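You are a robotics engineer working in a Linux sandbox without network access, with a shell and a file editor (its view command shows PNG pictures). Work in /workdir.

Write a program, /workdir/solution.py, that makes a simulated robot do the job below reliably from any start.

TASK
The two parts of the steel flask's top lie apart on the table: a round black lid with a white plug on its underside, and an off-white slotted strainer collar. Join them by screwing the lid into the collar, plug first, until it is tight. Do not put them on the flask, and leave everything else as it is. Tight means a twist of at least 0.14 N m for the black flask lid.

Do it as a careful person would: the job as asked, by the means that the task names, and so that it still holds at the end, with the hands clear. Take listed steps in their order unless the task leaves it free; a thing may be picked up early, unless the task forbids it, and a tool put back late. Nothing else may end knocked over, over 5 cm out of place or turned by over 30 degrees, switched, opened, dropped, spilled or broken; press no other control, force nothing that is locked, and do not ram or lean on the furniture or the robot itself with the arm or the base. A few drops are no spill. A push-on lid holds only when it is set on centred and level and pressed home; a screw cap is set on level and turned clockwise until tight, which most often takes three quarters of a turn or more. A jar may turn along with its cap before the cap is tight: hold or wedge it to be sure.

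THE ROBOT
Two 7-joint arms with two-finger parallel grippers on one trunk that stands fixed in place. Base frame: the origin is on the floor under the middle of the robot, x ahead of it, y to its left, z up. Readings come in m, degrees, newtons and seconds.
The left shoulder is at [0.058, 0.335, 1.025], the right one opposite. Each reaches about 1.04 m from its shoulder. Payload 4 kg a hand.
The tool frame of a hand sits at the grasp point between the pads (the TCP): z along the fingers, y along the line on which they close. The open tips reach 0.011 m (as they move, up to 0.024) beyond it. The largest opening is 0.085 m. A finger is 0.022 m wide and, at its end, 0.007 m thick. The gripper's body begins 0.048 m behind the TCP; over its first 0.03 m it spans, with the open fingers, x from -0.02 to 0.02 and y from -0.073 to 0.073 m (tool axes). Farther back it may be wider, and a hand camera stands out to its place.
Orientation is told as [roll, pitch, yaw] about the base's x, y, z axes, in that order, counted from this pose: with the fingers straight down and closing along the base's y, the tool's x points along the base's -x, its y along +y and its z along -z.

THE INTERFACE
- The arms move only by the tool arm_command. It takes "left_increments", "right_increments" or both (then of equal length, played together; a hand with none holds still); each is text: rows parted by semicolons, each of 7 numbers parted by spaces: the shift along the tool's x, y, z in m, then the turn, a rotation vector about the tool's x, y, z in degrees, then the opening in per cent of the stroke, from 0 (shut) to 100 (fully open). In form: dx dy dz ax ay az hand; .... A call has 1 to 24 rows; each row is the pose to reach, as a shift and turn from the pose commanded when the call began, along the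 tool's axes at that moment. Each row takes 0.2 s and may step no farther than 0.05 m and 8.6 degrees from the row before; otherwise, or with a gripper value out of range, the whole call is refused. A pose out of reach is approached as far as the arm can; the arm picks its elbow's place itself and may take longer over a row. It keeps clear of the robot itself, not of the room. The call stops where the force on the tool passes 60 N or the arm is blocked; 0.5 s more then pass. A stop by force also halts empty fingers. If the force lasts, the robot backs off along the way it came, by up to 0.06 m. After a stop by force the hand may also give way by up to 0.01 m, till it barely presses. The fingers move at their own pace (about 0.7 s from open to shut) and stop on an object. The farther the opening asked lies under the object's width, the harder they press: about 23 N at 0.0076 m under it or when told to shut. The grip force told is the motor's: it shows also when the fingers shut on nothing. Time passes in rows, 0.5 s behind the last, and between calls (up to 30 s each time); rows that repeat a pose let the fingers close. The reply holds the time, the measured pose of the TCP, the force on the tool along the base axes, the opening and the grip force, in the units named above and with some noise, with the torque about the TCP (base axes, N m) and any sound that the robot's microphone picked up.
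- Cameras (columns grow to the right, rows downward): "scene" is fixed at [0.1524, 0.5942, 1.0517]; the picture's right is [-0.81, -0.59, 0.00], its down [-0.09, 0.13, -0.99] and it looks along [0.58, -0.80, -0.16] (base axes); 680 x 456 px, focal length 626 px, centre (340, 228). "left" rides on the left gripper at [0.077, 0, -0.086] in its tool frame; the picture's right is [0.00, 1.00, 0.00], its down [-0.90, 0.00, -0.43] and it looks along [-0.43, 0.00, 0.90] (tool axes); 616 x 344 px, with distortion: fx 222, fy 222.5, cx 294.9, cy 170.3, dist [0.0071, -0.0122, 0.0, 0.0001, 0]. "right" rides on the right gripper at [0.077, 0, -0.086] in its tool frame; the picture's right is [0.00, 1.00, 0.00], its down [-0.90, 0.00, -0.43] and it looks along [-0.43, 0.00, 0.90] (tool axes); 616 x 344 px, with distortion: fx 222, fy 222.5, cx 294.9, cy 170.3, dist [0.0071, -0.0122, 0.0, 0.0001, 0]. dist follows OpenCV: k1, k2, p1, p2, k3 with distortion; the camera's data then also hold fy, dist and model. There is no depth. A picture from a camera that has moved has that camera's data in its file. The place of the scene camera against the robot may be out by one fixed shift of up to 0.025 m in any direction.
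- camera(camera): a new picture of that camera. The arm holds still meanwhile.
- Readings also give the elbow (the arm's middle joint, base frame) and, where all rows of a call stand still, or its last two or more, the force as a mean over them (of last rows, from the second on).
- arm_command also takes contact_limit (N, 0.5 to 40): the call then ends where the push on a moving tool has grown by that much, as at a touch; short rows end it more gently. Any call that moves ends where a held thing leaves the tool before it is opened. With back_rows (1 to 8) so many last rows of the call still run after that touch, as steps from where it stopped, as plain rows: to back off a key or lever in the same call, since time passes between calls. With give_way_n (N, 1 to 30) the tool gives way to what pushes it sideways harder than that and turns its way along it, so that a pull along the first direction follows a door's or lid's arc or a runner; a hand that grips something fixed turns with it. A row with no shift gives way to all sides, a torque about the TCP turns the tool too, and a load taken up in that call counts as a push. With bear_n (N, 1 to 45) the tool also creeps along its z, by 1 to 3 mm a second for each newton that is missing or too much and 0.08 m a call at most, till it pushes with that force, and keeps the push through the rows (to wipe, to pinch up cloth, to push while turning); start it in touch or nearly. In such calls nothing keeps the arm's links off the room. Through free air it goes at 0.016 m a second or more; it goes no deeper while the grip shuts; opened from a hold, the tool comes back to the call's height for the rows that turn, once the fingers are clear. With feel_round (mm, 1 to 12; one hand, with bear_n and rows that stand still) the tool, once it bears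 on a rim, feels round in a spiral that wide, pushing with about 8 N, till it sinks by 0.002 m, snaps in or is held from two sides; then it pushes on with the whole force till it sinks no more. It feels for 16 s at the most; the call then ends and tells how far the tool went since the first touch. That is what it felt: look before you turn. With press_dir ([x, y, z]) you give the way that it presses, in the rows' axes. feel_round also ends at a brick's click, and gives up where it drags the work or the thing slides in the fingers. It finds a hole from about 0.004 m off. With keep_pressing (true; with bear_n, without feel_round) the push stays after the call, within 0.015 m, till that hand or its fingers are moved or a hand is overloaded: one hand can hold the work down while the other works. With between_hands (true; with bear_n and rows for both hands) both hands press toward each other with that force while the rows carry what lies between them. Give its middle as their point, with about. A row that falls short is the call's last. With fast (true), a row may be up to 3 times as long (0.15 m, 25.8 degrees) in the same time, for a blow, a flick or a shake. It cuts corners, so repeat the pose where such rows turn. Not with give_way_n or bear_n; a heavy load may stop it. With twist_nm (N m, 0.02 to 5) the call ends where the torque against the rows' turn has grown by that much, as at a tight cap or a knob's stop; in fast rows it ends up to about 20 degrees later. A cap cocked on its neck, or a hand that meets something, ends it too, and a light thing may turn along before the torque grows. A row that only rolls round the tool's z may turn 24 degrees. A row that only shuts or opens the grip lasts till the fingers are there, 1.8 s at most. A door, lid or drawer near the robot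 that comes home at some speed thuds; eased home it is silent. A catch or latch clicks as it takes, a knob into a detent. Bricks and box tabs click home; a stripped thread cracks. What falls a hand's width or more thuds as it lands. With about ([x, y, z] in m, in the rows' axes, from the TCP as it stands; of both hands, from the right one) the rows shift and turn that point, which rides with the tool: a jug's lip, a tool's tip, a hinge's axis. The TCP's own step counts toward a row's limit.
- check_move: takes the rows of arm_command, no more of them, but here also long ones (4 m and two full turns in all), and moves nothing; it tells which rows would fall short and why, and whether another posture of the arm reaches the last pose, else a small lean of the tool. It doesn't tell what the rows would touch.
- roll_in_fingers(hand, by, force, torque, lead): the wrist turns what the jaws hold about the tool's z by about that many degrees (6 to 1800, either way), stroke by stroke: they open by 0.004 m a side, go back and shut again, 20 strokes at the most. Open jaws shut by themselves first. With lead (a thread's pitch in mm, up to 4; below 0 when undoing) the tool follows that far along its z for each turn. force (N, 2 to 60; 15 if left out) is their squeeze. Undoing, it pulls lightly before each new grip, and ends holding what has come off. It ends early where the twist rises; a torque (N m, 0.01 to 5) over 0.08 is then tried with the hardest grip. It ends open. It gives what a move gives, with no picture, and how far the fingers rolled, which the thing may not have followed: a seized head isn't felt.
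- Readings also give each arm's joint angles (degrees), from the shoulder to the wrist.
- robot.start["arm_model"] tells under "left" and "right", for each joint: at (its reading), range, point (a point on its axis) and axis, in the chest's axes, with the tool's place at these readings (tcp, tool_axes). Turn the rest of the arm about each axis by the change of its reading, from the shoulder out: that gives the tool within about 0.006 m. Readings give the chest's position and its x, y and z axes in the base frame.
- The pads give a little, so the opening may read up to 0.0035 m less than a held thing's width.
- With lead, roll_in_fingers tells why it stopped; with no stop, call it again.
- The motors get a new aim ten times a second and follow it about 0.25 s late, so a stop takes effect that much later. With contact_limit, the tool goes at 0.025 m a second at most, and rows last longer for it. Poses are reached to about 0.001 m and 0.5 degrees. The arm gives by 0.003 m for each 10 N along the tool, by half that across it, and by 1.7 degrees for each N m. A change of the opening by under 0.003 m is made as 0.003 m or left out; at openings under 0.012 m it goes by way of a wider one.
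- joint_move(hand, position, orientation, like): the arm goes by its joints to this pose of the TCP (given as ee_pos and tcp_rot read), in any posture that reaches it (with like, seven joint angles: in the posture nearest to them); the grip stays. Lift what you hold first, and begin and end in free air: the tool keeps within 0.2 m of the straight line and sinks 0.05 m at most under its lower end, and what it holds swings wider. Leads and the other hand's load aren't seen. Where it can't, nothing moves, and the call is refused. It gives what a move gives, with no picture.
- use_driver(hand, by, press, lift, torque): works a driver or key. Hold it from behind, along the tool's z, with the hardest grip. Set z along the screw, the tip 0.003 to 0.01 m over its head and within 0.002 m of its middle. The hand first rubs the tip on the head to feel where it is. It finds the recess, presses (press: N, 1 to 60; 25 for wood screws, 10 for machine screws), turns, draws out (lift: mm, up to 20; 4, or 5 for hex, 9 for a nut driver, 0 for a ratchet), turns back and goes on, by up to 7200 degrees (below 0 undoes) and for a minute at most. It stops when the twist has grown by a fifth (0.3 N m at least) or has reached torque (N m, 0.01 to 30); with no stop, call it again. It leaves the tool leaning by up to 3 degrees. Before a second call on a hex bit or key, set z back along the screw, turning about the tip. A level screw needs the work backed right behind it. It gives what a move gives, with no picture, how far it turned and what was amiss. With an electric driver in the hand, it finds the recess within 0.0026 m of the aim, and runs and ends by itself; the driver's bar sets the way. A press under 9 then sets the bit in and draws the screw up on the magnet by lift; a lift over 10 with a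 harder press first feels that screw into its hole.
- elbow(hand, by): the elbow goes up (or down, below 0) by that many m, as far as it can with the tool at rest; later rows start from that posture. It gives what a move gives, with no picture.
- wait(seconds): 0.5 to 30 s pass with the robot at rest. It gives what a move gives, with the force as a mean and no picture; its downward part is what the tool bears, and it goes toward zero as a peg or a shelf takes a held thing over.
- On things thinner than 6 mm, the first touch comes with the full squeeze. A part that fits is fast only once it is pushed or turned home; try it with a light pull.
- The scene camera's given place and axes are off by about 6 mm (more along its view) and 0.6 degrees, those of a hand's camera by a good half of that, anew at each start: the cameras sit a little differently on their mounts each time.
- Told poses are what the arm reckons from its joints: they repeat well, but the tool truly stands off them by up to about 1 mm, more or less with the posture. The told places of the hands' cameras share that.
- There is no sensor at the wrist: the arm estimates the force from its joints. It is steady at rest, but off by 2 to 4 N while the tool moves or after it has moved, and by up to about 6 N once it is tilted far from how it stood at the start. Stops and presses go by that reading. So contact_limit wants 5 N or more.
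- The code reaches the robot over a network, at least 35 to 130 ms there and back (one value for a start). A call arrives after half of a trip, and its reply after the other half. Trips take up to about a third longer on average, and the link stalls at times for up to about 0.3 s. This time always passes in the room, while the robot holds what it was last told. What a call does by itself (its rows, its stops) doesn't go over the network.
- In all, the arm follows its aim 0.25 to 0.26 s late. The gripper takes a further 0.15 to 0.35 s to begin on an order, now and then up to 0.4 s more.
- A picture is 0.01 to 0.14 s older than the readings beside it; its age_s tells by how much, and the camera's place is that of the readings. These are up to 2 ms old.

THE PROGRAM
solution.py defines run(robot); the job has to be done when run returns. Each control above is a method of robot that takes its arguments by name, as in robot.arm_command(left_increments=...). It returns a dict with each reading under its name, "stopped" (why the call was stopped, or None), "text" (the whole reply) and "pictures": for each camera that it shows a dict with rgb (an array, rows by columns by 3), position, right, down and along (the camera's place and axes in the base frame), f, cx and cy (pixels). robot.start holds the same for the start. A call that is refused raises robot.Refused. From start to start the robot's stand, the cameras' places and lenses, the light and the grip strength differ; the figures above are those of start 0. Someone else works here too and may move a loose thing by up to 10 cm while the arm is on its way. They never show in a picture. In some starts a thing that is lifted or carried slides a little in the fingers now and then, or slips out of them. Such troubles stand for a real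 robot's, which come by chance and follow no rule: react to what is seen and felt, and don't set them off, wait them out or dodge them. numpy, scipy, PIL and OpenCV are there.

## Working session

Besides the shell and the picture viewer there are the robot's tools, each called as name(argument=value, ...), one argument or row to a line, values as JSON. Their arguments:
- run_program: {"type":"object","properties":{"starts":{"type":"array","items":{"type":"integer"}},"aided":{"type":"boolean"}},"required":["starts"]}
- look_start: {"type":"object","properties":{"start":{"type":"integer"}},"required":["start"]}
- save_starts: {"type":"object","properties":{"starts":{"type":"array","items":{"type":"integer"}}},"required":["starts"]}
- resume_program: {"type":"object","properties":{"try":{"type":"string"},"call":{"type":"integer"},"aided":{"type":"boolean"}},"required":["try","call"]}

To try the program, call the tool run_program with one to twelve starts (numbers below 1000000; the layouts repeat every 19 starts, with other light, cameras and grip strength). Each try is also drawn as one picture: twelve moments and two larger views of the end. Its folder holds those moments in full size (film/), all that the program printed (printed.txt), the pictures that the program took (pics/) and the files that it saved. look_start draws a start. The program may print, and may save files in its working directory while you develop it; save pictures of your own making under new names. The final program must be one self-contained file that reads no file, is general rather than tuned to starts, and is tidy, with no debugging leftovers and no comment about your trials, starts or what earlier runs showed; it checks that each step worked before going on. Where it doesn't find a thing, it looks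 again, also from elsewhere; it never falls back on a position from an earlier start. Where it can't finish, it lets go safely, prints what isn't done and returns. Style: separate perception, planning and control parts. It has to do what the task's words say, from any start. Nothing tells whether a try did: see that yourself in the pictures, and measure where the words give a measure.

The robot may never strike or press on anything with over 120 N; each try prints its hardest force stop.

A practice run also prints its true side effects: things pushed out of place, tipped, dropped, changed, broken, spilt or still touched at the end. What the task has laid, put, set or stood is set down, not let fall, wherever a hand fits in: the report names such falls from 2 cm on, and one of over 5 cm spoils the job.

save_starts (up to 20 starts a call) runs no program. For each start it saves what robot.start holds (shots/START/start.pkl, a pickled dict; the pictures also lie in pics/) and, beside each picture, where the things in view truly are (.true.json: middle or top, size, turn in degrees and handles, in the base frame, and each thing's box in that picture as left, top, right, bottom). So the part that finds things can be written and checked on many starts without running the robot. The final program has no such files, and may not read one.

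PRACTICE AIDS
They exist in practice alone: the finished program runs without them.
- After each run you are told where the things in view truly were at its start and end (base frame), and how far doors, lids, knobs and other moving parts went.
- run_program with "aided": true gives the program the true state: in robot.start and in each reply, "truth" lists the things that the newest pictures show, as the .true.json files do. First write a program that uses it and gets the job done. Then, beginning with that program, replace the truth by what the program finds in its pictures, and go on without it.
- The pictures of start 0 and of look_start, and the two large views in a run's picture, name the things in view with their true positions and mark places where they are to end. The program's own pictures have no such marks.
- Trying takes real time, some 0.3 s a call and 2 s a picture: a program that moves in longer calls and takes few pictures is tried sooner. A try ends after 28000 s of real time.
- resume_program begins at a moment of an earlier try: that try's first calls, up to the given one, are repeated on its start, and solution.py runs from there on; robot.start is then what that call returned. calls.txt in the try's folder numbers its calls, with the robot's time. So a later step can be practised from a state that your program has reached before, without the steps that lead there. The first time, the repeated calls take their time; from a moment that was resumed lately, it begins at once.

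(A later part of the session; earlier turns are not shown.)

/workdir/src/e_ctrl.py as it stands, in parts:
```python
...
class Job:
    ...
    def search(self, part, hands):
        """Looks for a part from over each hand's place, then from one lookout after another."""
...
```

run_program(
  starts=[31,22,37,38,39,40,41,42,43,44],
  aided=true,
)

```text
start 31: the program ran to its end; ended at 193 s after 136 calls; force stops 0; side effects: none; picture: runs/019_start31/film.png
truly, at the start (base frame, m): white strainer collar middle [0.736, -0.052, 0.758], turned -90.0 degrees; wipe pack lid middle [0.685, -0.255, 0.79], turned to -0.0 degrees (shut 0.0, open 150.0); wet wipe pack middle [0.685, -0.255, 0.766], turned -158.0 degrees; black flask lid middle [0.694, 0.078, 0.752], turned -90.0 degrees; crumpled wipe middle [0.641, -0.052, 0.748], its own corners [[0.618, 0.014, 0.745], [0.59, -0.071, 0.75], [0.663, -0.13, 0.749], [0.656, 0.031, 0.743]], 51% lying open; used toothpick middle [0.697, 0.002, 0.741], turned -114.0 degrees; folded wipe middle [0.796, 0.084, 0.74], its own corners [[0.861, 0.148, 0.74], [0.828, -0.014, 0.74], [0.77, 0.008, 0.74], [0.855, 0.144, 0.741]], 63% lying open; steel flask middle [0.871, -0.08, 0.846], turned 150.0 degrees
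truly, at the end (base frame, m): 
truly, parts that move: wipe pack lid turns from 0 (shut) to 150 (open) degrees: -0 at the start, -0 to -0 on the way, -0 at the end; flat remote brighter key slides from 0 (shut) to 1 (open) mm: -0 at the start, -0 to -0 on the way, -0 at the end; flat remote number nine key slides from 0 (shut) to 1 (open) mm: -0 at the start, -0 to -0 on the way, -0 at the end; flat remote number six key slides from 0 (shut) to 1 (open) mm: -0 at the start, -0 to -0 on the way, -0 at the end; flat remote number three key slides from 0 (shut) to 1 (open) mm: -0 at the start, -0 to -0 on the way, -0 at the end; flat remote channel up key slides from 0 (shut) to 1 (open) mm: -0 at the start, -0 to -0 on the way, -0 at the end; flat remote channel down key slides from 0 (shut) to 1 (open) mm: -0 at the start, -0 to -0 on the way, -0 at the end; flat remote power key slides from 0 (shut) to 1 (open) mm: -0 at the start, -0 to -0 on the way, -0 at the end
survey 21 T1.1+-1.1 lid -0.9,-0.4 col -0.3,0.7
hold_lid 32 lid -0.7,-0.2 25.6 0.7591
set_on 54 T-0.0 lid -0.9,0.7 c-l 0,0,20 180 180 rel 350.0
tighten 126 T-0.0 lid 2.1,-1.3 c-l 0,0,16 180 180 rel 350.0
Done: tight after 368 degrees, at a twist of 0.47 N m.
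17 24:-0.07 24:0.26 5:0.72 4:0.47

start 22: the program ran to its end; ended at 204 s after 154 calls; force stops 0; side effects: none; picture: runs/019_start22/film.png
truly, at the start (base frame, m): white strainer collar middle [0.686, -0.052, 0.758], turned -90.0 degrees; wipe pack lid middle [0.635, -0.255, 0.79], turned to -0.0 degrees (shut 0.0, open 150.0); wet wipe pack middle [0.635, -0.255, 0.766], turned -158.0 degrees; crumpled wipe middle [0.591, -0.052, 0.748], its own corners [[0.568, 0.014, 0.745], [0.54, -0.071, 0.75], [0.613, -0.13, 0.749], [0.606, 0.031, 0.743]], 51% lying open; used toothpick middle [0.647, 0.002, 0.741], turned -114.0 degrees; steel flask middle [0.821, -0.08, 0.846], turned 150.0 degrees; black flask lid middle [0.644, 0.078, 0.752], turned -90.0 degrees; folded wipe middle [0.746, 0.084, 0.74], its own corners [[0.811, 0.148, 0.74], [0.778, -0.014, 0.74], [0.72, 0.008, 0.74], [0.805, 0.144, 0.741]], 63% lying open; water bottle middle [0.869, -0.004, 0.829], turned -90.0 degrees
truly, at the end (base frame, m): 
truly, parts that move: wipe pack lid turns from 0 (shut) to 150 (open) degrees: -0 at the start, -0 to -0 on the way, -0 at the end; flat remote brighter key slides from 0 (shut) to 1 (open) mm: -0 at the start, -0 to -0 on the way, -0 at the end; flat remote number nine key slides from 0 (shut) to 1 (open) mm: -0 at the start, -0 to -0 on the way, -0 at the end; flat remote number six key slides from 0 (shut) to 1 (open) mm: -0 at the start, -0 to -0 on the way, -0 at the end; flat remote number three key slides from 0 (shut) to 1 (open) mm: -0 at the start, -0 to -0 on the way, -0 at the end; flat remote channel up key slides from 0 (shut) to 1 (open) mm: -0 at the start, -0 to -0 on the way, -0 at the end;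 flat remote channel down key slides from 0 (shut) to 1 (open) mm: -0 at the start, -0 to -0 on the way, -0 at the end; flat remote power key slides from 0 (shut) to 1 (open) mm: -0 at the start, -0 to -0 on the way, -0 at the end
survey 23 T-2.2+-0.9 lid 0.7,2.4 col 0.6,2.7
hold_lid 34 lid -0.2,2.2 31.4 0.7583
set_on 56 T-0.7 lid -0.6,0.6 c-l 0,-1,20 179 179 rel 347.0
tighten 144 T-0.7 lid 2.4,1.6 c-l 0,0,16 180 180 rel 347.0
Done: tight after 369 degrees, at a twist of 0.44 N m.
17 24:-0.10 23:0.28 7:0.47 4:0.44

start 37: the program ran to its end; ended at 197 s after 144 calls; force stops 0; side effects: none; picture: runs/019_start37/film.png
truly, at the start (base frame, m): white strainer collar middle [0.736, -0.052, 0.758], turned -90.0 degrees; wipe pack lid middle [0.685, -0.255, 0.79], turned to -0.0 degrees (shut 0.0, open 150.0); wet wipe pack middle [0.685, -0.255, 0.766], turned -158.0 degrees; crumpled wipe middle [0.641, -0.052, 0.748], its own corners [[0.618, 0.014, 0.745], [0.59, -0.071, 0.75], [0.663, -0.13, 0.749], [0.656, 0.031, 0.743]], 51% lying open; black flask lid middle [0.694, 0.078, 0.752], turned -90.0 degrees
truly, at the end (base frame, m): white strainer collar middle [0.692, 0.076, 0.769], turned -79.0 degrees; black flask lid middle [0.692, 0.076, 0.752], turned -96.0 degrees; wipe pack lid middle [0.685, -0.255, 0.79], turned to -0.0 degrees (shut 0.0, open 150.0); crumpled wipe middle [0.641, -0.052, 0.748], its own corners [[0.618, 0.014, 0.745], [0.59, -0.071, 0.75], [0.663, -0.13, 0.749], [0.656, 0.031, 0.743]], 51% lying open; used toothpick middle [0.697, 0.002, 0.741], turned -114.0 degrees; folded wipe middle [0.796, 0.084, 0.74], its own corners [[0.861, 0.148, 0.74], [0.828, -0.014, 0.74], [0.77, 0.008, 0.74], [0.855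, 0.144, 0.741]], 63% lying open; wet wipe pack middle [0.685, -0.255, 0.766], turned -158.0 degrees; steel flask middle [0.871, -0.08, 0.846], turned 150.0 degrees; water bottle middle [0.919, -0.004, 0.829], turned -90.0 degrees; battery cover middle [1.013, 0.164, 0.773], turned -75.0 degrees; flat remote control middle [1.001, 0.16, 0.747], turned -82.0 degrees; rounded remote control middle [1.025, 0.118, 0.765], turned -75.0 degrees
truly, parts that move: wipe pack lid turns from 0 (shut) to 150 (open) degrees: -0 at the start, -0 to -0 on the way, -0 at the end; flat remote channel down key slides from 0 (shut) to 1 (open) mm: -0 at the start, -0 to -0 on the way, -0 at the end; flat remote back key slides from 0 (shut) to 1 (open) mm: -0 at the start, -0 to -0 on the way, -0 at the end; flat remote volume down key slides from 0 (shut) to 1 (open) mm: -0 at the start, -0 to -0 on the way, -0 at the end; flat remote brighter key slides from 0 (shut) to 1 (open) mm: -0 at the start, -0 to -0 on the way, -0 at the end; flat remote number nine key slides from 0 (shut) to 1 (open) mm: -0 at the start, -0 to -0 on the way, -0 at the end; flat remote number six key slides from 0 (shut) to 1 (open) mm: -0 at the start, -0 to -0 on the way, -0 at the end; flat remote channel up key slides from 0 (shut) to 1 (open) mm: -0 at the start, -0 to -0 on the way, -0 at the end
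survey 26 T1.4+-1.1 lid -1.1,-0.2 col -1.7,0.6
hold_lid 36 lid -1.2,0.1 32.8 0.7601
set_on 60 T0.0 lid -0.8,0.6 c-l 0,0,20 179 179 rel 344.0
tighten 134 T0.0 lid 1.2,1.6 c-l 0,0,16 180 180 rel 343.0
Done: tight after 370 degrees, at a twist of 0.43 N m.
17 24:-0.04 22:0.15 10:0.53 2:0.43

start 38: the program ran to its end; ended at 197 s after 144 calls; force stops 0; side effects: none; picture: runs/019_start38/film.png
truly, at the start (base frame, m): white strainer collar middle [0.686, -0.052, 0.758], turned -90.0 degrees; wipe pack lid middle [0.635, -0.255, 0.79], turned to -0.0 degrees (shut 0.0, open 150.0); wet wipe pack middle [0.635, -0.256, 0.766], turned -158.0 degrees; black flask lid middle [0.644, 0.078, 0.752], turned -90.0 degrees; crumpled wipe middle [0.591, -0.052, 0.748], its own corners [[0.568, 0.014, 0.745], [0.54, -0.071, 0.75], [0.612, -0.13, 0.749], [0.606, 0.031, 0.743]], 51% lying open; used toothpick middle [0.647, 0.002, 0.741], turned -114.0 degrees; folded wipe middle [0.746, 0.084, 0.74], its own corners [[0.811, 0.148, 0.74], [0.778, -0.014, 0.74], [0.72, 0.008, 0.74], [0.805, 0.143, 0.741]], 63% lying open; steel flask middle [0.821, -0.08, 0.846], turned 150.0 degrees
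truly, at the end (base frame, m): white strainer collar middle [0.64, 0.078, 0.769], turned -102.0 degrees; wipe pack lid middle [0.635, -0.255, 0.79], turned to -0.0 degrees (shut 0.0, open 150.0); black flask lid middle [0.64, 0.078, 0.752], turned -100.0 degrees; steel flask middle [0.821, -0.08, 0.846], turned 150.0 degrees; crumpled wipe middle [0.591, -0.052, 0.748], its own corners [[0.568, 0.014, 0.745], [0.54, -0.071, 0.75], [0.612, -0.13, 0.749], [0.606, 0.031, 0.743]], 51% lying open; used toothpick middle [0.647, 0.002, 0.741], turned -114.0 degrees; wet wipe pack middle [0.635, -0.256, 0.766], turned -158.0 degrees; folded wipe middle [0.746, 0.084, 0.74], its own corners [[0.811, 0.148, 0.74], [0.778, -0.014, 0.74], [0.72, 0.008, 0.74], [0.805, 0.143, 0.741]], 63% lying open; water bottle middle [0.869, -0.005, 0.829], turned -90.0 degrees; blue bottle cap middle [1.011, -0.135, 0.898], turned -90.0 degrees; battery cover middle [0.963, 0.163, 0.773], turned -75.0 degrees; flat remote control middle [0.951, 0.159, 0.747], turned -82.0 degrees; rounded remote control middle [0.975, 0.118, 0.765], turned -75.0 degrees; steel cup middle [0.865, -0.373, 0.766], turned -90.0 degrees
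truly, parts that move: wipe pack lid turns from 0 (shut) to 150 (open) degrees: -0 at the start, -0 to -0 on the way, -0 at the end; flat remote brighter key slides from 0 (shut) to 1 (open) mm: -0 at the start, -0 to -0 on the way, -0 at the end; flat remote number nine key slides from 0 (shut) to 1 (open) mm: -0 at the start, -0 to -0 on the way, -0 at the end; flat remote number six key slides from 0 (shut) to 1 (open) mm: -0 at the start, -0 to -0 on the way, -0 at the end; flat remote number three key slides from 0 (shut) to 1 (open) mm: -0 at the start, -0 to -0 on the way, -0 at the end; flat remote channel up key slides from 0 (shut) to 1 (open) mm: -0 at the start, -0 to -0 on the way, -0 at the end; flat remote channel down key slides from 0 (shut) to 1 (open) mm: -0 at the start, -0 to -0 on the way, -0 at the end; flat remote power key slides from 0 (shut) to 1 (open) mm: -0 at the start, -0 to -0 on the way, -0 at the end
survey 20 T-0.7+-0.9 lid -1.3,-0.7 col -1.4,0.4
hold_lid 30 lid -2.1,-0.6 20.1 0.7595
set_on 52 T-0.1 lid -1.5,-0.1 c-l 0,0,20 180 180 rel 348.0
tighten 135 T-0.1 lid 2.5,-0.1 c-l 0,0,16 180 180 rel 3.0
Done: tight after 389 degrees, at a twist of 0.78 N m.
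18 24:0.11 23:0.36 3:0.68 4:0.78

start 39: the program ran to its end; ended at 194 s after 136 calls; force stops 0; side effects: none; picture: runs/019_start39/film.png
truly, at the start (base frame, m): white strainer collar middle [0.736, -0.002, 0.758], turned -90.0 degrees; wipe pack lid middle [0.685, -0.205, 0.79], turned to -0.0 degrees (shut 0.0, open 150.0); wet wipe pack middle [0.685, -0.206, 0.766], turned -158.0 degrees; crumpled wipe middle [0.641, -0.002, 0.748], its own corners [[0.618, 0.064, 0.745], [0.59, -0.021, 0.75], [0.663, -0.08, 0.749], [0.656, 0.081, 0.743]], 51% lying open; black flask lid middle [0.694, 0.128, 0.752], turned -90.0 degrees; used toothpick middle [0.698, 0.052, 0.741], turned -114.0 degrees; steel flask middle [0.871, -0.03, 0.846], turned 150.0 degrees; folded wipe middle [0.796, 0.134, 0.74], its own corners [[0.861, 0.198, 0.74], [0.828, 0.036, 0.74], [0.77, 0.058, 0.74], [0.855, 0.193, 0.741]], 63% lying open
truly, at the end (base frame, m): 
truly, parts that move: wipe pack lid turns from 0 (shut) to 150 (open) degrees: -0 at the start, -0 to -0 on the way, -0 at the end; flat remote channel up key slides from 0 (shut) to 1 (open) mm: -0 at the start, -0 to -0 on the way, -0 at the end; flat remote channel down key slides from 0 (shut) to 1 (open) mm: -0 at the start, -0 to -0 on the way, -0 at the end; flat remote mute key slides from 0 (shut) to 1 (open) mm: -0 at the start, -0 to -0 on the way, -0 at the end; flat remote back key slides from 0 (shut) to 1 (open) mm: -0 at the start, -0 to -0 on the way, -0 at the end; flat remote brighter key slides from 0 (shut) to 1 (open) mm: -0 at the start, -0 to -0 on the way, -0 at the end; flat remote number nine key slides from 0 (shut) to 1 (open) mm: -0 at the start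, -0 to -0 on the way, -0 at the end; flat remote number six key slides from 0 (shut) to 1 (open) mm: -0 at the start, -0 to -0 on the way, -0 at the end
survey 21 T-0.1+-0.9 lid -1.4,-0.7 col -1.5,0.2
hold_lid 32 lid -0.7,-0.9 36.6 0.7603
set_on 54 T0.6 lid -1.3,-1.0 c-l 0,0,20 180 180 rel 344.0
tighten 126 T0.6 lid 1.7,0.0 c-l 0,0,16 180 180 rel 345.0
Done: tight after 373 degrees, at a twist of 0.70 N m.
17 24:0.02 24:0.21 10:0.42 5:0.70

start 40: the program ran to its end; ended at 200 s after 137 calls; force stops 0; side effects: none; picture: runs/019_start40/film.png
truly, at the start (base frame, m): white strainer collar middle [0.736, -0.052, 0.758], turned -90.0 degrees; wipe pack lid middle [0.685, -0.255, 0.79], turned to -0.0 degrees (shut 0.0, open 150.0); wet wipe pack middle [0.685, -0.256, 0.766], turned -158.0 degrees; crumpled wipe middle [0.641, -0.052, 0.748], its own corners [[0.618, 0.014, 0.745], [0.59, -0.071, 0.75], [0.662, -0.13, 0.749], [0.656, 0.031, 0.743]], 51% lying open; black flask lid middle [0.694, 0.078, 0.752], turned -90.0 degrees; used toothpick middle [0.697, 0.002, 0.741], turned -114.0 degrees; steel flask middle [0.871, -0.08, 0.846], turned 150.0 degrees; folded wipe middle [0.796, 0.084, 0.74], its own corners [[0.861, 0.148, 0.74], [0.828, -0.014, 0.74], [0.77, 0.008, 0.74], [0.855, 0.143, 0.741]], 63% lying open
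truly, at the end (base frame, m): white strainer collar middle [0.692, 0.079, 0.769], turned -82.0 degrees; black flask lid middle [0.692, 0.079, 0.752], turned -93.0 degrees; wipe pack lid middle [0.685, -0.255, 0.79], turned to -0.0 degrees (shut 0.0, open 150.0); crumpled wipe middle [0.641, -0.052, 0.748], its own corners [[0.618, 0.014, 0.745], [0.59, -0.071, 0.75], [0.662, -0.13, 0.749], [0.656, 0.031, 0.743]], 51% lying open; used toothpick middle [0.697, 0.002, 0.741], turned -114.0 degrees; folded wipe middle [0.796, 0.084, 0.74], its own corners [[0.861, 0.148, 0.74], [0.828, -0.014, 0.74], [0.77, 0.008, 0.74], [0.855, 0.143, 0.741]], 63% lying open; wet wipe pack middle [0.685, -0.256, 0.766], turned -158.0 degrees; steel flask middle [0.871, -0.08, 0.846], turned 150.0 degrees; water bottle middle [0.919, -0.005, 0.829], turned -90.0 degrees; battery cover middle [1.013, 0.163, 0.773], turned -75.0 degrees; flat remote control middle [1.001, 0.159, 0.747], turned -82.0 degrees; rounded remote control middle [1.025, 0.118, 0.765], turned -75.0 degrees
truly, parts that move: wipe pack lid turns from 0 (shut) to 150 (open) degrees: -0 at the start, -0 to -0 on the way, -0 at the end; flat remote volume down key slides from 0 (shut) to 1 (open) mm: -0 at the start, -0 to -0 on the way, -0 at the end; flat remote brighter key slides from 0 (shut) to 1 (open) mm: -0 at the start, -0 to -0 on the way, -0 at the end; flat remote number nine key slides from 0 (shut) to 1 (open) mm: -0 at the start, -0 to -0 on the way, -0 at the end; flat remote number six key slides from 0 (shut) to 1 (open) mm: -0 at the start, -0 to -0 on the way, -0 at the end; flat remote channel up key slides from 0 (shut) to 1 (open) mm: -0 at the start, -0 to -0 on the way, -0 at the end; flat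 remote channel down key slides from 0 (shut) to 1 (open) mm: -0 at the start, -0 to -0 on the way, -0 at the end; flat remote number three key slides from 0 (shut) to 1 (open) mm: -0 at the start, -0 to -0 on the way, -0 at the end
survey 23 T-0.4+-1.1 lid 0.4,1.0 col 0.5,1.3
hold_lid 33 lid -0.0,1.2 41.7 0.7589
set_on 54 T-0.8 lid -0.1,0.5 c-l 0,-1,20 179 179 rel 350.0
tighten 125 T-0.8 lid 2.9,0.5 c-l 0,0,16 180 180 rel 350.0
Not done: the lid is not screwed tight into the collar, because the collar does not sit on the lid.
17 24:0.15 24:0.29 5:0.48 2:0.75

start 41: the program ran to its end; ended at 214 s after 150 calls; force stops 0; side effects: none; picture: runs/019_start41/film.png
truly, at the start (base frame, m): white strainer collar middle [0.686, -0.052, 0.758], turned -90.0 degrees; wipe pack lid middle [0.635, -0.255, 0.79], turned to -0.0 degrees (shut 0.0, open 150.0); wet wipe pack middle [0.635, -0.256, 0.766], turned -158.0 degrees; crumpled wipe middle [0.591, -0.052, 0.748], its own corners [[0.568, 0.014, 0.745], [0.54, -0.071, 0.75], [0.612, -0.13, 0.749], [0.606, 0.031, 0.743]], 51% lying open; used toothpick middle [0.647, 0.002, 0.741], turned -114.0 degrees; black flask lid middle [0.644, 0.078, 0.752], turned -90.0 degrees; steel flask middle [0.821, -0.08, 0.846], turned 150.0 degrees; folded wipe middle [0.746, 0.084, 0.74], its own corners [[0.811, 0.148, 0.74], [0.778, -0.014, 0.74], [0.72, 0.008, 0.74], [0.805, 0.143, 0.741]], 63% lying open
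truly, at the end (base frame, m): 
truly, parts that move: wipe pack lid turns from 0 (shut) to 150 (open) degrees: -0 at the start, -0 to -0 on the way, -0 at the end; flat remote brighter key slides from 0 (shut) to 1 (open) mm: -0 at the start, -0 to -0 on the way, -0 at the end; flat remote number nine key slides from 0 (shut) to 1 (open) mm: -0 at the start, -0 to -0 on the way, -0 at the end; flat remote number six key slides from 0 (shut) to 1 (open) mm: -0 at the start, -0 to -0 on the way, -0 at the end; flat remote channel up key slides from 0 (shut) to 1 (open) mm: -0 at the start, -0 to -0 on the way, -0 at the end; flat remote channel down key slides from 0 (shut) to 1 (open) mm: -0 at the start, -0 to -0 on the way, -0 at the end; flat remote number three key slides from 0 (shut) to 1 (open) mm: -0 at the start, -0 to -0 on the way, -0 at the end; flat remote power key slides from 0 (shut) to 1 (open) mm: -0 at the start, -0 to -0 on the way, -0 at the end
survey 20 T-2.6+-0.9 lid 0.4,-0.1 col 0.8,1.0
hold_lid 31 lid 0.1,-0.2 23.9 0.7583
Trying again: the right hand met something over the collar.
set_on 74 T-1.2 lid -0.0,-0.9 c-l 0,-1,20 180 180 rel 351.0
tighten 141 T-1.2 lid 1.0,-1.9 c-l 0,0,16 180 180 rel 351.0
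Not done: the lid is not screwed tight into the collar, because the right hand fell short of a pose.
16 24:-0.04 24:0.26 14:0.61 2:0.71

start 42: the program ran to its end; ended at 192 s after 133 calls; force stops 0; side effects: none; picture: runs/019_start42/film.png
truly, at the start (base frame, m): white strainer collar middle [0.736, -0.002, 0.758], turned -90.0 degrees; wipe pack lid middle [0.685, -0.205, 0.79], turned to -0.0 degrees (shut 0.0, open 150.0); wet wipe pack middle [0.685, -0.206, 0.766], turned -158.0 degrees; crumpled wipe middle [0.641, -0.002, 0.748], its own corners [[0.618, 0.064, 0.745], [0.59, -0.021, 0.75], [0.663, -0.08, 0.749], [0.656, 0.081, 0.743]], 51% lying open; black flask lid middle [0.694, 0.128, 0.752], turned -90.0 degrees; steel flask middle [0.871, -0.03, 0.846], turned 150.0 degrees
truly, at the end (base frame, m): white strainer collar middle [0.693, 0.127, 0.769], turned -85.0 degrees; wipe pack lid middle [0.685, -0.205, 0.79], turned to -0.0 degrees (shut 0.0, open 150.0); black flask lid middle [0.693, 0.127, 0.752], turned -95.0 degrees; wet wipe pack middle [0.685, -0.206, 0.766], turned -158.0 degrees; used toothpick middle [0.698, 0.052, 0.741], turned -114.0 degrees; crumpled wipe middle [0.641, -0.002, 0.748], its own corners [[0.618, 0.064, 0.745], [0.59, -0.021, 0.75], [0.663, -0.08, 0.749], [0.656, 0.081, 0.743]], 51% lying open; folded wipe middle [0.796, 0.134, 0.74], its own corners [[0.861, 0.198, 0.74], [0.828, 0.036, 0.74], [0.77, 0.058, 0.74], [0.855, 0.193, 0.741]], 63% lying open; steel flask middle [0.871, -0.03, 0.846], turned 150.0 degrees; water bottle middle [0.919, 0.045, 0.829], turned -90.0 degrees; battery cover middle [1.013, 0.213, 0.773], turned -75.0 degrees; flat remote control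 middle [1.001, 0.209, 0.747], turned -82.0 degrees; rounded remote control middle [1.025, 0.168, 0.765], turned -75.0 degrees
truly, parts that move: wipe pack lid turns from 0 (shut) to 150 (open) degrees: -0 at the start, -0 to -0 on the way, -0 at the end; flat remote brighter key slides from 0 (shut) to 1 (open) mm: -0 at the start, -0 to -0 on the way, -0 at the end; flat remote number nine key slides from 0 (shut) to 1 (open) mm: -0 at the start, -0 to -0 on the way, -0 at the end; flat remote number six key slides from 0 (shut) to 1 (open) mm: -0 at the start, -0 to -0 on the way, -0 at the end; flat remote channel up key slides from 0 (shut) to 1 (open) mm: -0 at the start, -0 to -0 on the way, -0 at the end; flat remote channel down key slides from 0 (shut) to 1 (open) mm: -0 at the start, -0 to -0 on the way, -0 at the end; flat remote number three key slides from 0 (shut) to 1 (open) mm: -0 at the start, -0 to -0 on the way, -0 at the end; flat remote power key slides from 0 (shut) to 1 (open) mm: -0 at the start, -0 to -0 on the way, -0 at the end
survey 22 T-1.7+-0.9 lid 0.6,2.1 col 1.1,2.8
hold_lid 33 lid 0.4,2.1 25.6 0.7597
set_on 55 T-0.9 lid 0.5,2.1 c-l 0,0,20 180 180 rel 349.0
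tighten 123 T-0.9 lid 3.5,2.1 c-l 0,0,16 180 180 rel 350.0
Done: tight after 363 degrees, at a twist of 0.58 N m.
16 24:-0.09 24:0.14 23:0.41 5:0.58

start 43: the program ran to its end; ended at 195 s after 133 calls; force stops 0; side effects: none; picture: runs/019_start43/film.png
truly, at the start (base frame, m): white strainer collar middle [0.736, -0.052, 0.758], turned -90.0 degrees; wipe pack lid middle [0.685, -0.255, 0.79], turned to -0.0 degrees (shut 0.0, open 150.0); wet wipe pack middle [0.685, -0.256, 0.766], turned -158.0 degrees; black flask lid middle [0.694, 0.078, 0.752], turned -90.0 degrees; crumpled wipe middle [0.641, -0.052, 0.748], its own corners [[0.618, 0.014, 0.745], [0.59, -0.071, 0.75], [0.662, -0.13, 0.749], [0.656, 0.031, 0.743]], 51% lying open; used toothpick middle [0.697, 0.002, 0.741], turned -114.0 degrees; folded wipe middle [0.796, 0.084, 0.74], its own corners [[0.861, 0.148, 0.74], [0.828, -0.014, 0.74], [0.77, 0.008, 0.74], [0.855, 0.143, 0.741]], 63% lying open
truly, at the end (base frame, m): white strainer collar middle [0.693, 0.078, 0.769], turned -85.0 degrees; black flask lid middle [0.693, 0.078, 0.752], turned -97.0 degrees; wipe pack lid middle [0.685, -0.255, 0.79], turned to -0.0 degrees (shut 0.0, open 150.0); crumpled wipe middle [0.641, -0.052, 0.748], its own corners [[0.618, 0.014, 0.745], [0.59, -0.071, 0.75], [0.662, -0.13, 0.749], [0.656, 0.031, 0.743]], 51% lying open; used toothpick middle [0.697, 0.002, 0.741], turned -114.0 degrees; folded wipe middle [0.796, 0.084, 0.74], its own corners [[0.861, 0.148, 0.74], [0.828, -0.014, 0.74], [0.77, 0.008, 0.74], [0.855, 0.143, 0.741]], 63% lying open; wet wipe pack middle [0.685, -0.256, 0.766], turned -158.0 degrees; steel flask middle [0.871, -0.08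, 0.846], turned 150.0 degrees; water bottle middle [0.919, -0.005, 0.829], turned -90.0 degrees; battery cover middle [1.013, 0.163, 0.773], turned -75.0 degrees; flat remote control middle [1.001, 0.159, 0.747], turned -82.0 degrees; rounded remote control middle [1.025, 0.118, 0.765], turned -75.0 degrees
truly, parts that move: wipe pack lid turns from 0 (shut) to 150 (open) degrees: -0 at the start, -0 to -0 on the way, -0 at the end; flat remote channel down key slides from 0 (shut) to 1 (open) mm: -0 at the start, -0 to -0 on the way, -0 at the end; flat remote back key slides from 0 (shut) to 1 (open) mm: -0 at the start, -0 to -0 on the way, -0 at the end; flat remote volume down key slides from 0 (shut) to 1 (open) mm: -0 at the start, -0 to -0 on the way, -0 at the end; flat remote brighter key slides from 0 (shut) to 1 (open) mm: -0 at the start, -0 to -0 on the way, -0 at the end; flat remote number nine key slides from 0 (shut) to 1 (open) mm: -0 at the start, -0 to -0 on the way, -0 at the end; flat remote channel up key slides from 0 (shut) to 1 (open) mm: -0 at the start, -0 to -0 on the way, -0 at the end; flat remote mute key slides from 0 (shut) to 1 (open) mm: -0 at the start, -0 to -0 on the way, -0 at the end
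survey 22 T-0.7+-1.0 lid -0.5,0.8 col -0.2,2.2
hold_lid 33 lid -0.9,0.8 28.2 0.7589
set_on 55 T-0.7 lid -0.1,1.2 c-l 0,0,20 179 180 rel 348.0
tighten 123 T-0.7 lid -0.1,0.2 c-l 0,0,16 180 180 rel 349.0
Done: tight after 358 degrees, at a twist of 0.59 N m.
16 24:0.07 24:0.12 19:0.58 2:0.59

start 44: the program ran to its end; ended at 183 s after 134 calls; force stops 0; side effects: none; picture: runs/019_start44/film.png
truly, at the start (base frame, m): white strainer collar middle [0.686, -0.052, 0.758], turned -90.0 degrees; wipe pack lid middle [0.635, -0.255, 0.79], turned to -0.0 degrees (shut 0.0, open 150.0); wet wipe pack middle [0.635, -0.256, 0.766], turned -158.0 degrees; black flask lid middle [0.644, 0.078, 0.752], turned -90.0 degrees; crumpled wipe middle [0.591, -0.052, 0.748], its own corners [[0.568, 0.014, 0.745], [0.54, -0.071, 0.75], [0.612, -0.13, 0.749], [0.606, 0.031, 0.743]], 51% lying open; folded wipe middle [0.746, 0.084, 0.74], its own corners [[0.811, 0.148, 0.74], [0.778, -0.014, 0.74], [0.72, 0.008, 0.74], [0.805, 0.143, 0.741]], 63% lying open; used toothpick middle [0.647, 0.002, 0.741], turned -114.0 degrees; steel flask middle [0.821, -0.08, 0.846], turned 150.0 degrees
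truly, at the end (base frame, m): white strainer collar middle [0.643, 0.076, 0.769], turned -85.0 degrees; wipe pack lid middle [0.635, -0.255, 0.79], turned to -0.0 degrees (shut 0.0, open 150.0); black flask lid middle [0.643, 0.076, 0.752], turned -96.0 degrees; steel flask middle [0.821, -0.08, 0.846], turned 150.0 degrees; crumpled wipe middle [0.591, -0.052, 0.748], its own corners [[0.568, 0.014, 0.745], [0.54, -0.071, 0.75], [0.612, -0.13, 0.749], [0.606, 0.031, 0.743]], 51% lying open; used toothpick middle [0.647, 0.002, 0.741], turned -114.0 degrees; wet wipe pack middle [0.635, -0.256, 0.766], turned -158.0 degrees; folded wipe middle [0.746, 0.084, 0.74], its own corners [[0.811, 0.148, 0.74], [0.778, -0.014, 0.74], [0.72, 0.008, 0.74], [0.805, 0.143, 0.741]], 63% lying open; water bottle middle [0.869, -0.005, 0.829], turned -90.0 degrees; blue bottle cap middle [1.011, -0.135, 0.898], turned -90.0 degrees; battery cover middle [0.963, 0.163, 0.773], turned -75.0 degrees; flat remote control middle [0.951, 0.159, 0.747], turned -82.0 degrees; rounded remote control middle [0.975, 0.118, 0.765], turned -75.0 degrees; steel cup middle [0.865, -0.373, 0.766], turned -90.0 degrees
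truly, parts that move: wipe pack lid turns from 0 (shut) to 150 (open) degrees: -0 at the start, -0 to -0 on the way, -0 at the end; flat remote back key slides from 0 (shut) to 1 (open) mm: -0 at the start, -0 to -0 on the way, -0 at the end; flat remote brighter key slides from 0 (shut) to 1 (open) mm: -0 at the start, -0 to -0 on the way, -0 at the end; flat remote number nine key slides from 0 (shut) to 1 (open) mm: -0 at the start, -0 to -0 on the way, -0 at the end; flat remote number six key slides from 0 (shut) to 1 (open) mm: -0 at the start, -0 to -0 on the way, -0 at the end; flat remote channel up key slides from 0 (shut) to 1 (open) mm: -0 at the start, -0 to -0 on the way, -0 at the end; flat remote channel down key slides from 0 (shut) to 1 (open) mm: -0 at the start, -0 to -0 on the way, -0 at the end; flat remote number three key slides from 0 (shut) to 1 (open) mm: -0 at the start, -0 to -0 on the way, -0 at the end
survey 22 T-2.9+-0.9 lid 0.6,1.7 col 1.1,2.2
hold_lid 33 lid -0.1,1.1 38.2 0.7576
set_on 55 T-1.0 lid -0.2,1.5 c-l 0,0,20 179 180 rel 349.0
tighten 122 T-1.0 lid 0.8,1.5 c-l 0,0,16 180 180 rel 349.0
Not done: the lid is not screwed tight into the collar, because the collar does not sit on the lid.
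16 24:-0.02 24:0.07 24:0.42 9:0.77
```

```bash
cd /workdir
cat > t_log.py <<'E'
import pickle,sys,numpy as np
log=pickle.load(open(f'runs/{sys.argv[1]}/log.pkl','rb')); h=sys.argv[2]
for a in sys.argv[3:]:
    lo,hi=map(int,a.split('-'))
    for i in range(lo-1,min(hi,len(log))):
        n,k,r=log[i]
        if f'{h}_ee_pos' not in r: print(i+1,n,r['text'][:80].replace('\n',' ')); continue
        rows=k.get(f'{h}_increments','').split(';')
        print(i+1,n[:5],len(rows),r[f'{h}_ee_pos'],r[f'{h}_tcp_rot'],'F',r[f'{h}_contact_force'],r[f'{h}_opening'],[int(x) for x in r[f'{h}_joint angles']],(r['stopped'] or '')[:70],[x[:40] for x in r if 'reach' in x])
E
python3 t_log.py 019_start41 right 36-46 141-150; python3 t_log.py 019_start40 right 126-137
```

```text
36 arm_c 4 [0.6431, 0.0706, 0.9992] [-0.2, 45.1, -95.0] F [-1.9, -0.8, 2.1] 0.0852 [3, 48, -30, 63, -21, 52, 74]  []
37 check_move every row is in reach
38 arm_c 5 [0.6845, -0.058, 0.9993] [0.1, 45.3, -104.7] F [-2.4, -0.2, 3.1] 0.0852 [-9, 45, -31, 69, -24, 50, 78]  []
39 arm_c 4 [0.6851, -0.058, 0.8842] [0.4, 44.8, -104.9] F [-1.2, -1.7, 2.6] 0.0852 [-10, 54, -32, 77, -26, 37, 88]  []
40 camera taken
41 arm_c 2 [0.6839, -0.0585, 0.8284] [-0.4, 44.9, -105.4] F [-0.9, -0.2, 2.6] 0.0852 [-11, 60, -33, 78, -25, 33, 92]  []
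42 camera taken
43 arm_c 1 [0.6851, -0.0578, 0.8283] [0.2, 45.2, -105.0] F [-2.0, -2.2, 4.0] 0.0852 [-11, 60, -33, 78, -25, 32, 92]  []
44 arm_c 10 [0.6855, -0.0582, 0.8008] [0.2, 45.2, -104.9] F [-2.2, 1.1, 1.4] 0.0852 [-11, 63, -34, 78, -25, 30, 94] stopped in row 8 (right hand): the force on the tool changed by as muc []
45 arm_c 1 [0.6855, -0.058, 0.8008] [0.2, 45.2, -104.9] F [-2.1, 1.1, 1.2] 0.0852 [-11, 63, -34, 78, -25, 30, 94]  []
46 arm_c 8 [0.6851, -0.0576, 1.0395] [0.2, 45.0, -105.0] F [0.1, 1.0, 1.9] 0.0852 [-8, 43, -31, 66, -23, 55, 74]  []
141 camera taken
142 arm_c 1 [0.6434, 0.0704, 0.7946] [0.1, 45.0, -85.8] F [-2.1, 0.5, 2.0] 0.0852 [0, 70, -39, 63, -11, 43, 88]  []
143 arm_c 9 [0.643, 0.0706, 1.0403] [0.1, 44.8, -85.8] F [-0.6, 0.6, 1.2] 0.0852 [3, 53, -39, 48, -12, 67, 72]  []
144 arm_c 1 [0.6432, 0.0705, 1.0399] [0.0, 45.0, -85.9] F [-1.1, 1.0, 1.5] 0.0852 [3, 53, -39, 48, -12, 67, 72]  []
145 arm_c 1 [0.6456, 0.0712, 1.0515] [2.1, 45.4, -84.6] F [0.2, 0.0, 13.4] 0.0867 [3, 52, -39, 48, -12, 67, 73]  []
146 check_move every row is in reach
147 arm_c 1 [0.6467, 0.0723, 1.0463] [3.6, 45.6, -83.6] F [-0.5, 0.8, 23.0] 0.0864 [2, 52, -39, 50, -12, 64, 74]  []
148 arm_c 1 [0.6466, 0.072, 1.0463] [3.7, 45.5, -83.5] F [-0.5, 0.6, 22.7] 0.0864 [2, 52, -39, 50, -12, 64, 74]  []
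149 arm_c 1 [0.6466, 0.072, 1.0463] [3.7, 45.5, -83.5] F [-0.5, 0.5, 22.6] 0.0864 [2, 52, -39, 50, -12, 64, 74]  []
150 arm_c 1 [0.6483, 0.0683, 1.0435] [3.3, 45.3, -84.1] F [-0.2, -3.8, 17.7] 0.0861 [2, 52, -39, 50, -12, 64, 74]  []
126 arm_c 1 [0.6926, 0.072, 0.7943] [0.2, 45.1, -86.2] F [-1.2, 1.8, 1.3] 0.0852 [4, 75, -36, 47, -11, 53, 87]  []
127 arm_c 9 [0.6912, 0.073, 1.0393] [0.2, 44.9, -86.2] F [-1.2, 1.6, 1.2] 0.0852 [8, 61, -35, 29, -11, 78, 71]  []
128 arm_c 1 [0.6914, 0.0729, 1.0393] [0.2, 45.1, -86.1] F [-1.0, 1.1, 1.6] 0.0852 [8, 61, -35, 29, -11, 78, 71]  []
129 arm_c 1 [0.6942, 0.0732, 1.0537] [2.5, 45.5, -84.6] F [-0.4, 4.1, 14.2] 0.0864 [8, 60, -35, 29, -11, 77, 72]  []
130 check_move every row is in reach
131 arm_c 1 [0.695, 0.0724, 1.0414] [3.2, 45.5, -84.3] F [1.5, 1.1, 16.6] 0.0864 [7, 59, -36, 32, -11, 74, 73]  []
132 arm_c 1 [0.6951, 0.0726, 1.0412] [2.9, 45.4, -84.3] F [2.6, 0.7, 15.0] 0.0869 [7, 60, -36, 31, -11, 75, 73]  []
133 camera taken
134 joint 1 [0.6204, -0.121, 1.0399] [-0.2, 45.0, -105.2] F [-0.3, 3.3, 1.6] 0.0852 [-20, 35, -34, 82, -28, 53, 83]  []
135 arm_c 1 [0.6193, -0.1185, 1.0408] [0.4, 45.0, -104.7] F [-0.2, 2.4, 1.5] 0.0852 [-20, 35, -34, 82, -28, 52, 84]  []
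136 arm_c 1 [0.6194, -0.1188, 1.0405] [0.4, 45.0, -104.8] F [0.1, 2.1, 1.1] 0.0852 [-20, 35, -34, 82, -28, 52, 84]  []
137 arm_c 1 [0.6194, -0.1188, 1.0405] [0.4, 45.0, -104.8] F [0.1, 2.2, 1.1] 0.0852 [-20, 35, -34, 82, -28, 52, 84]  []
```

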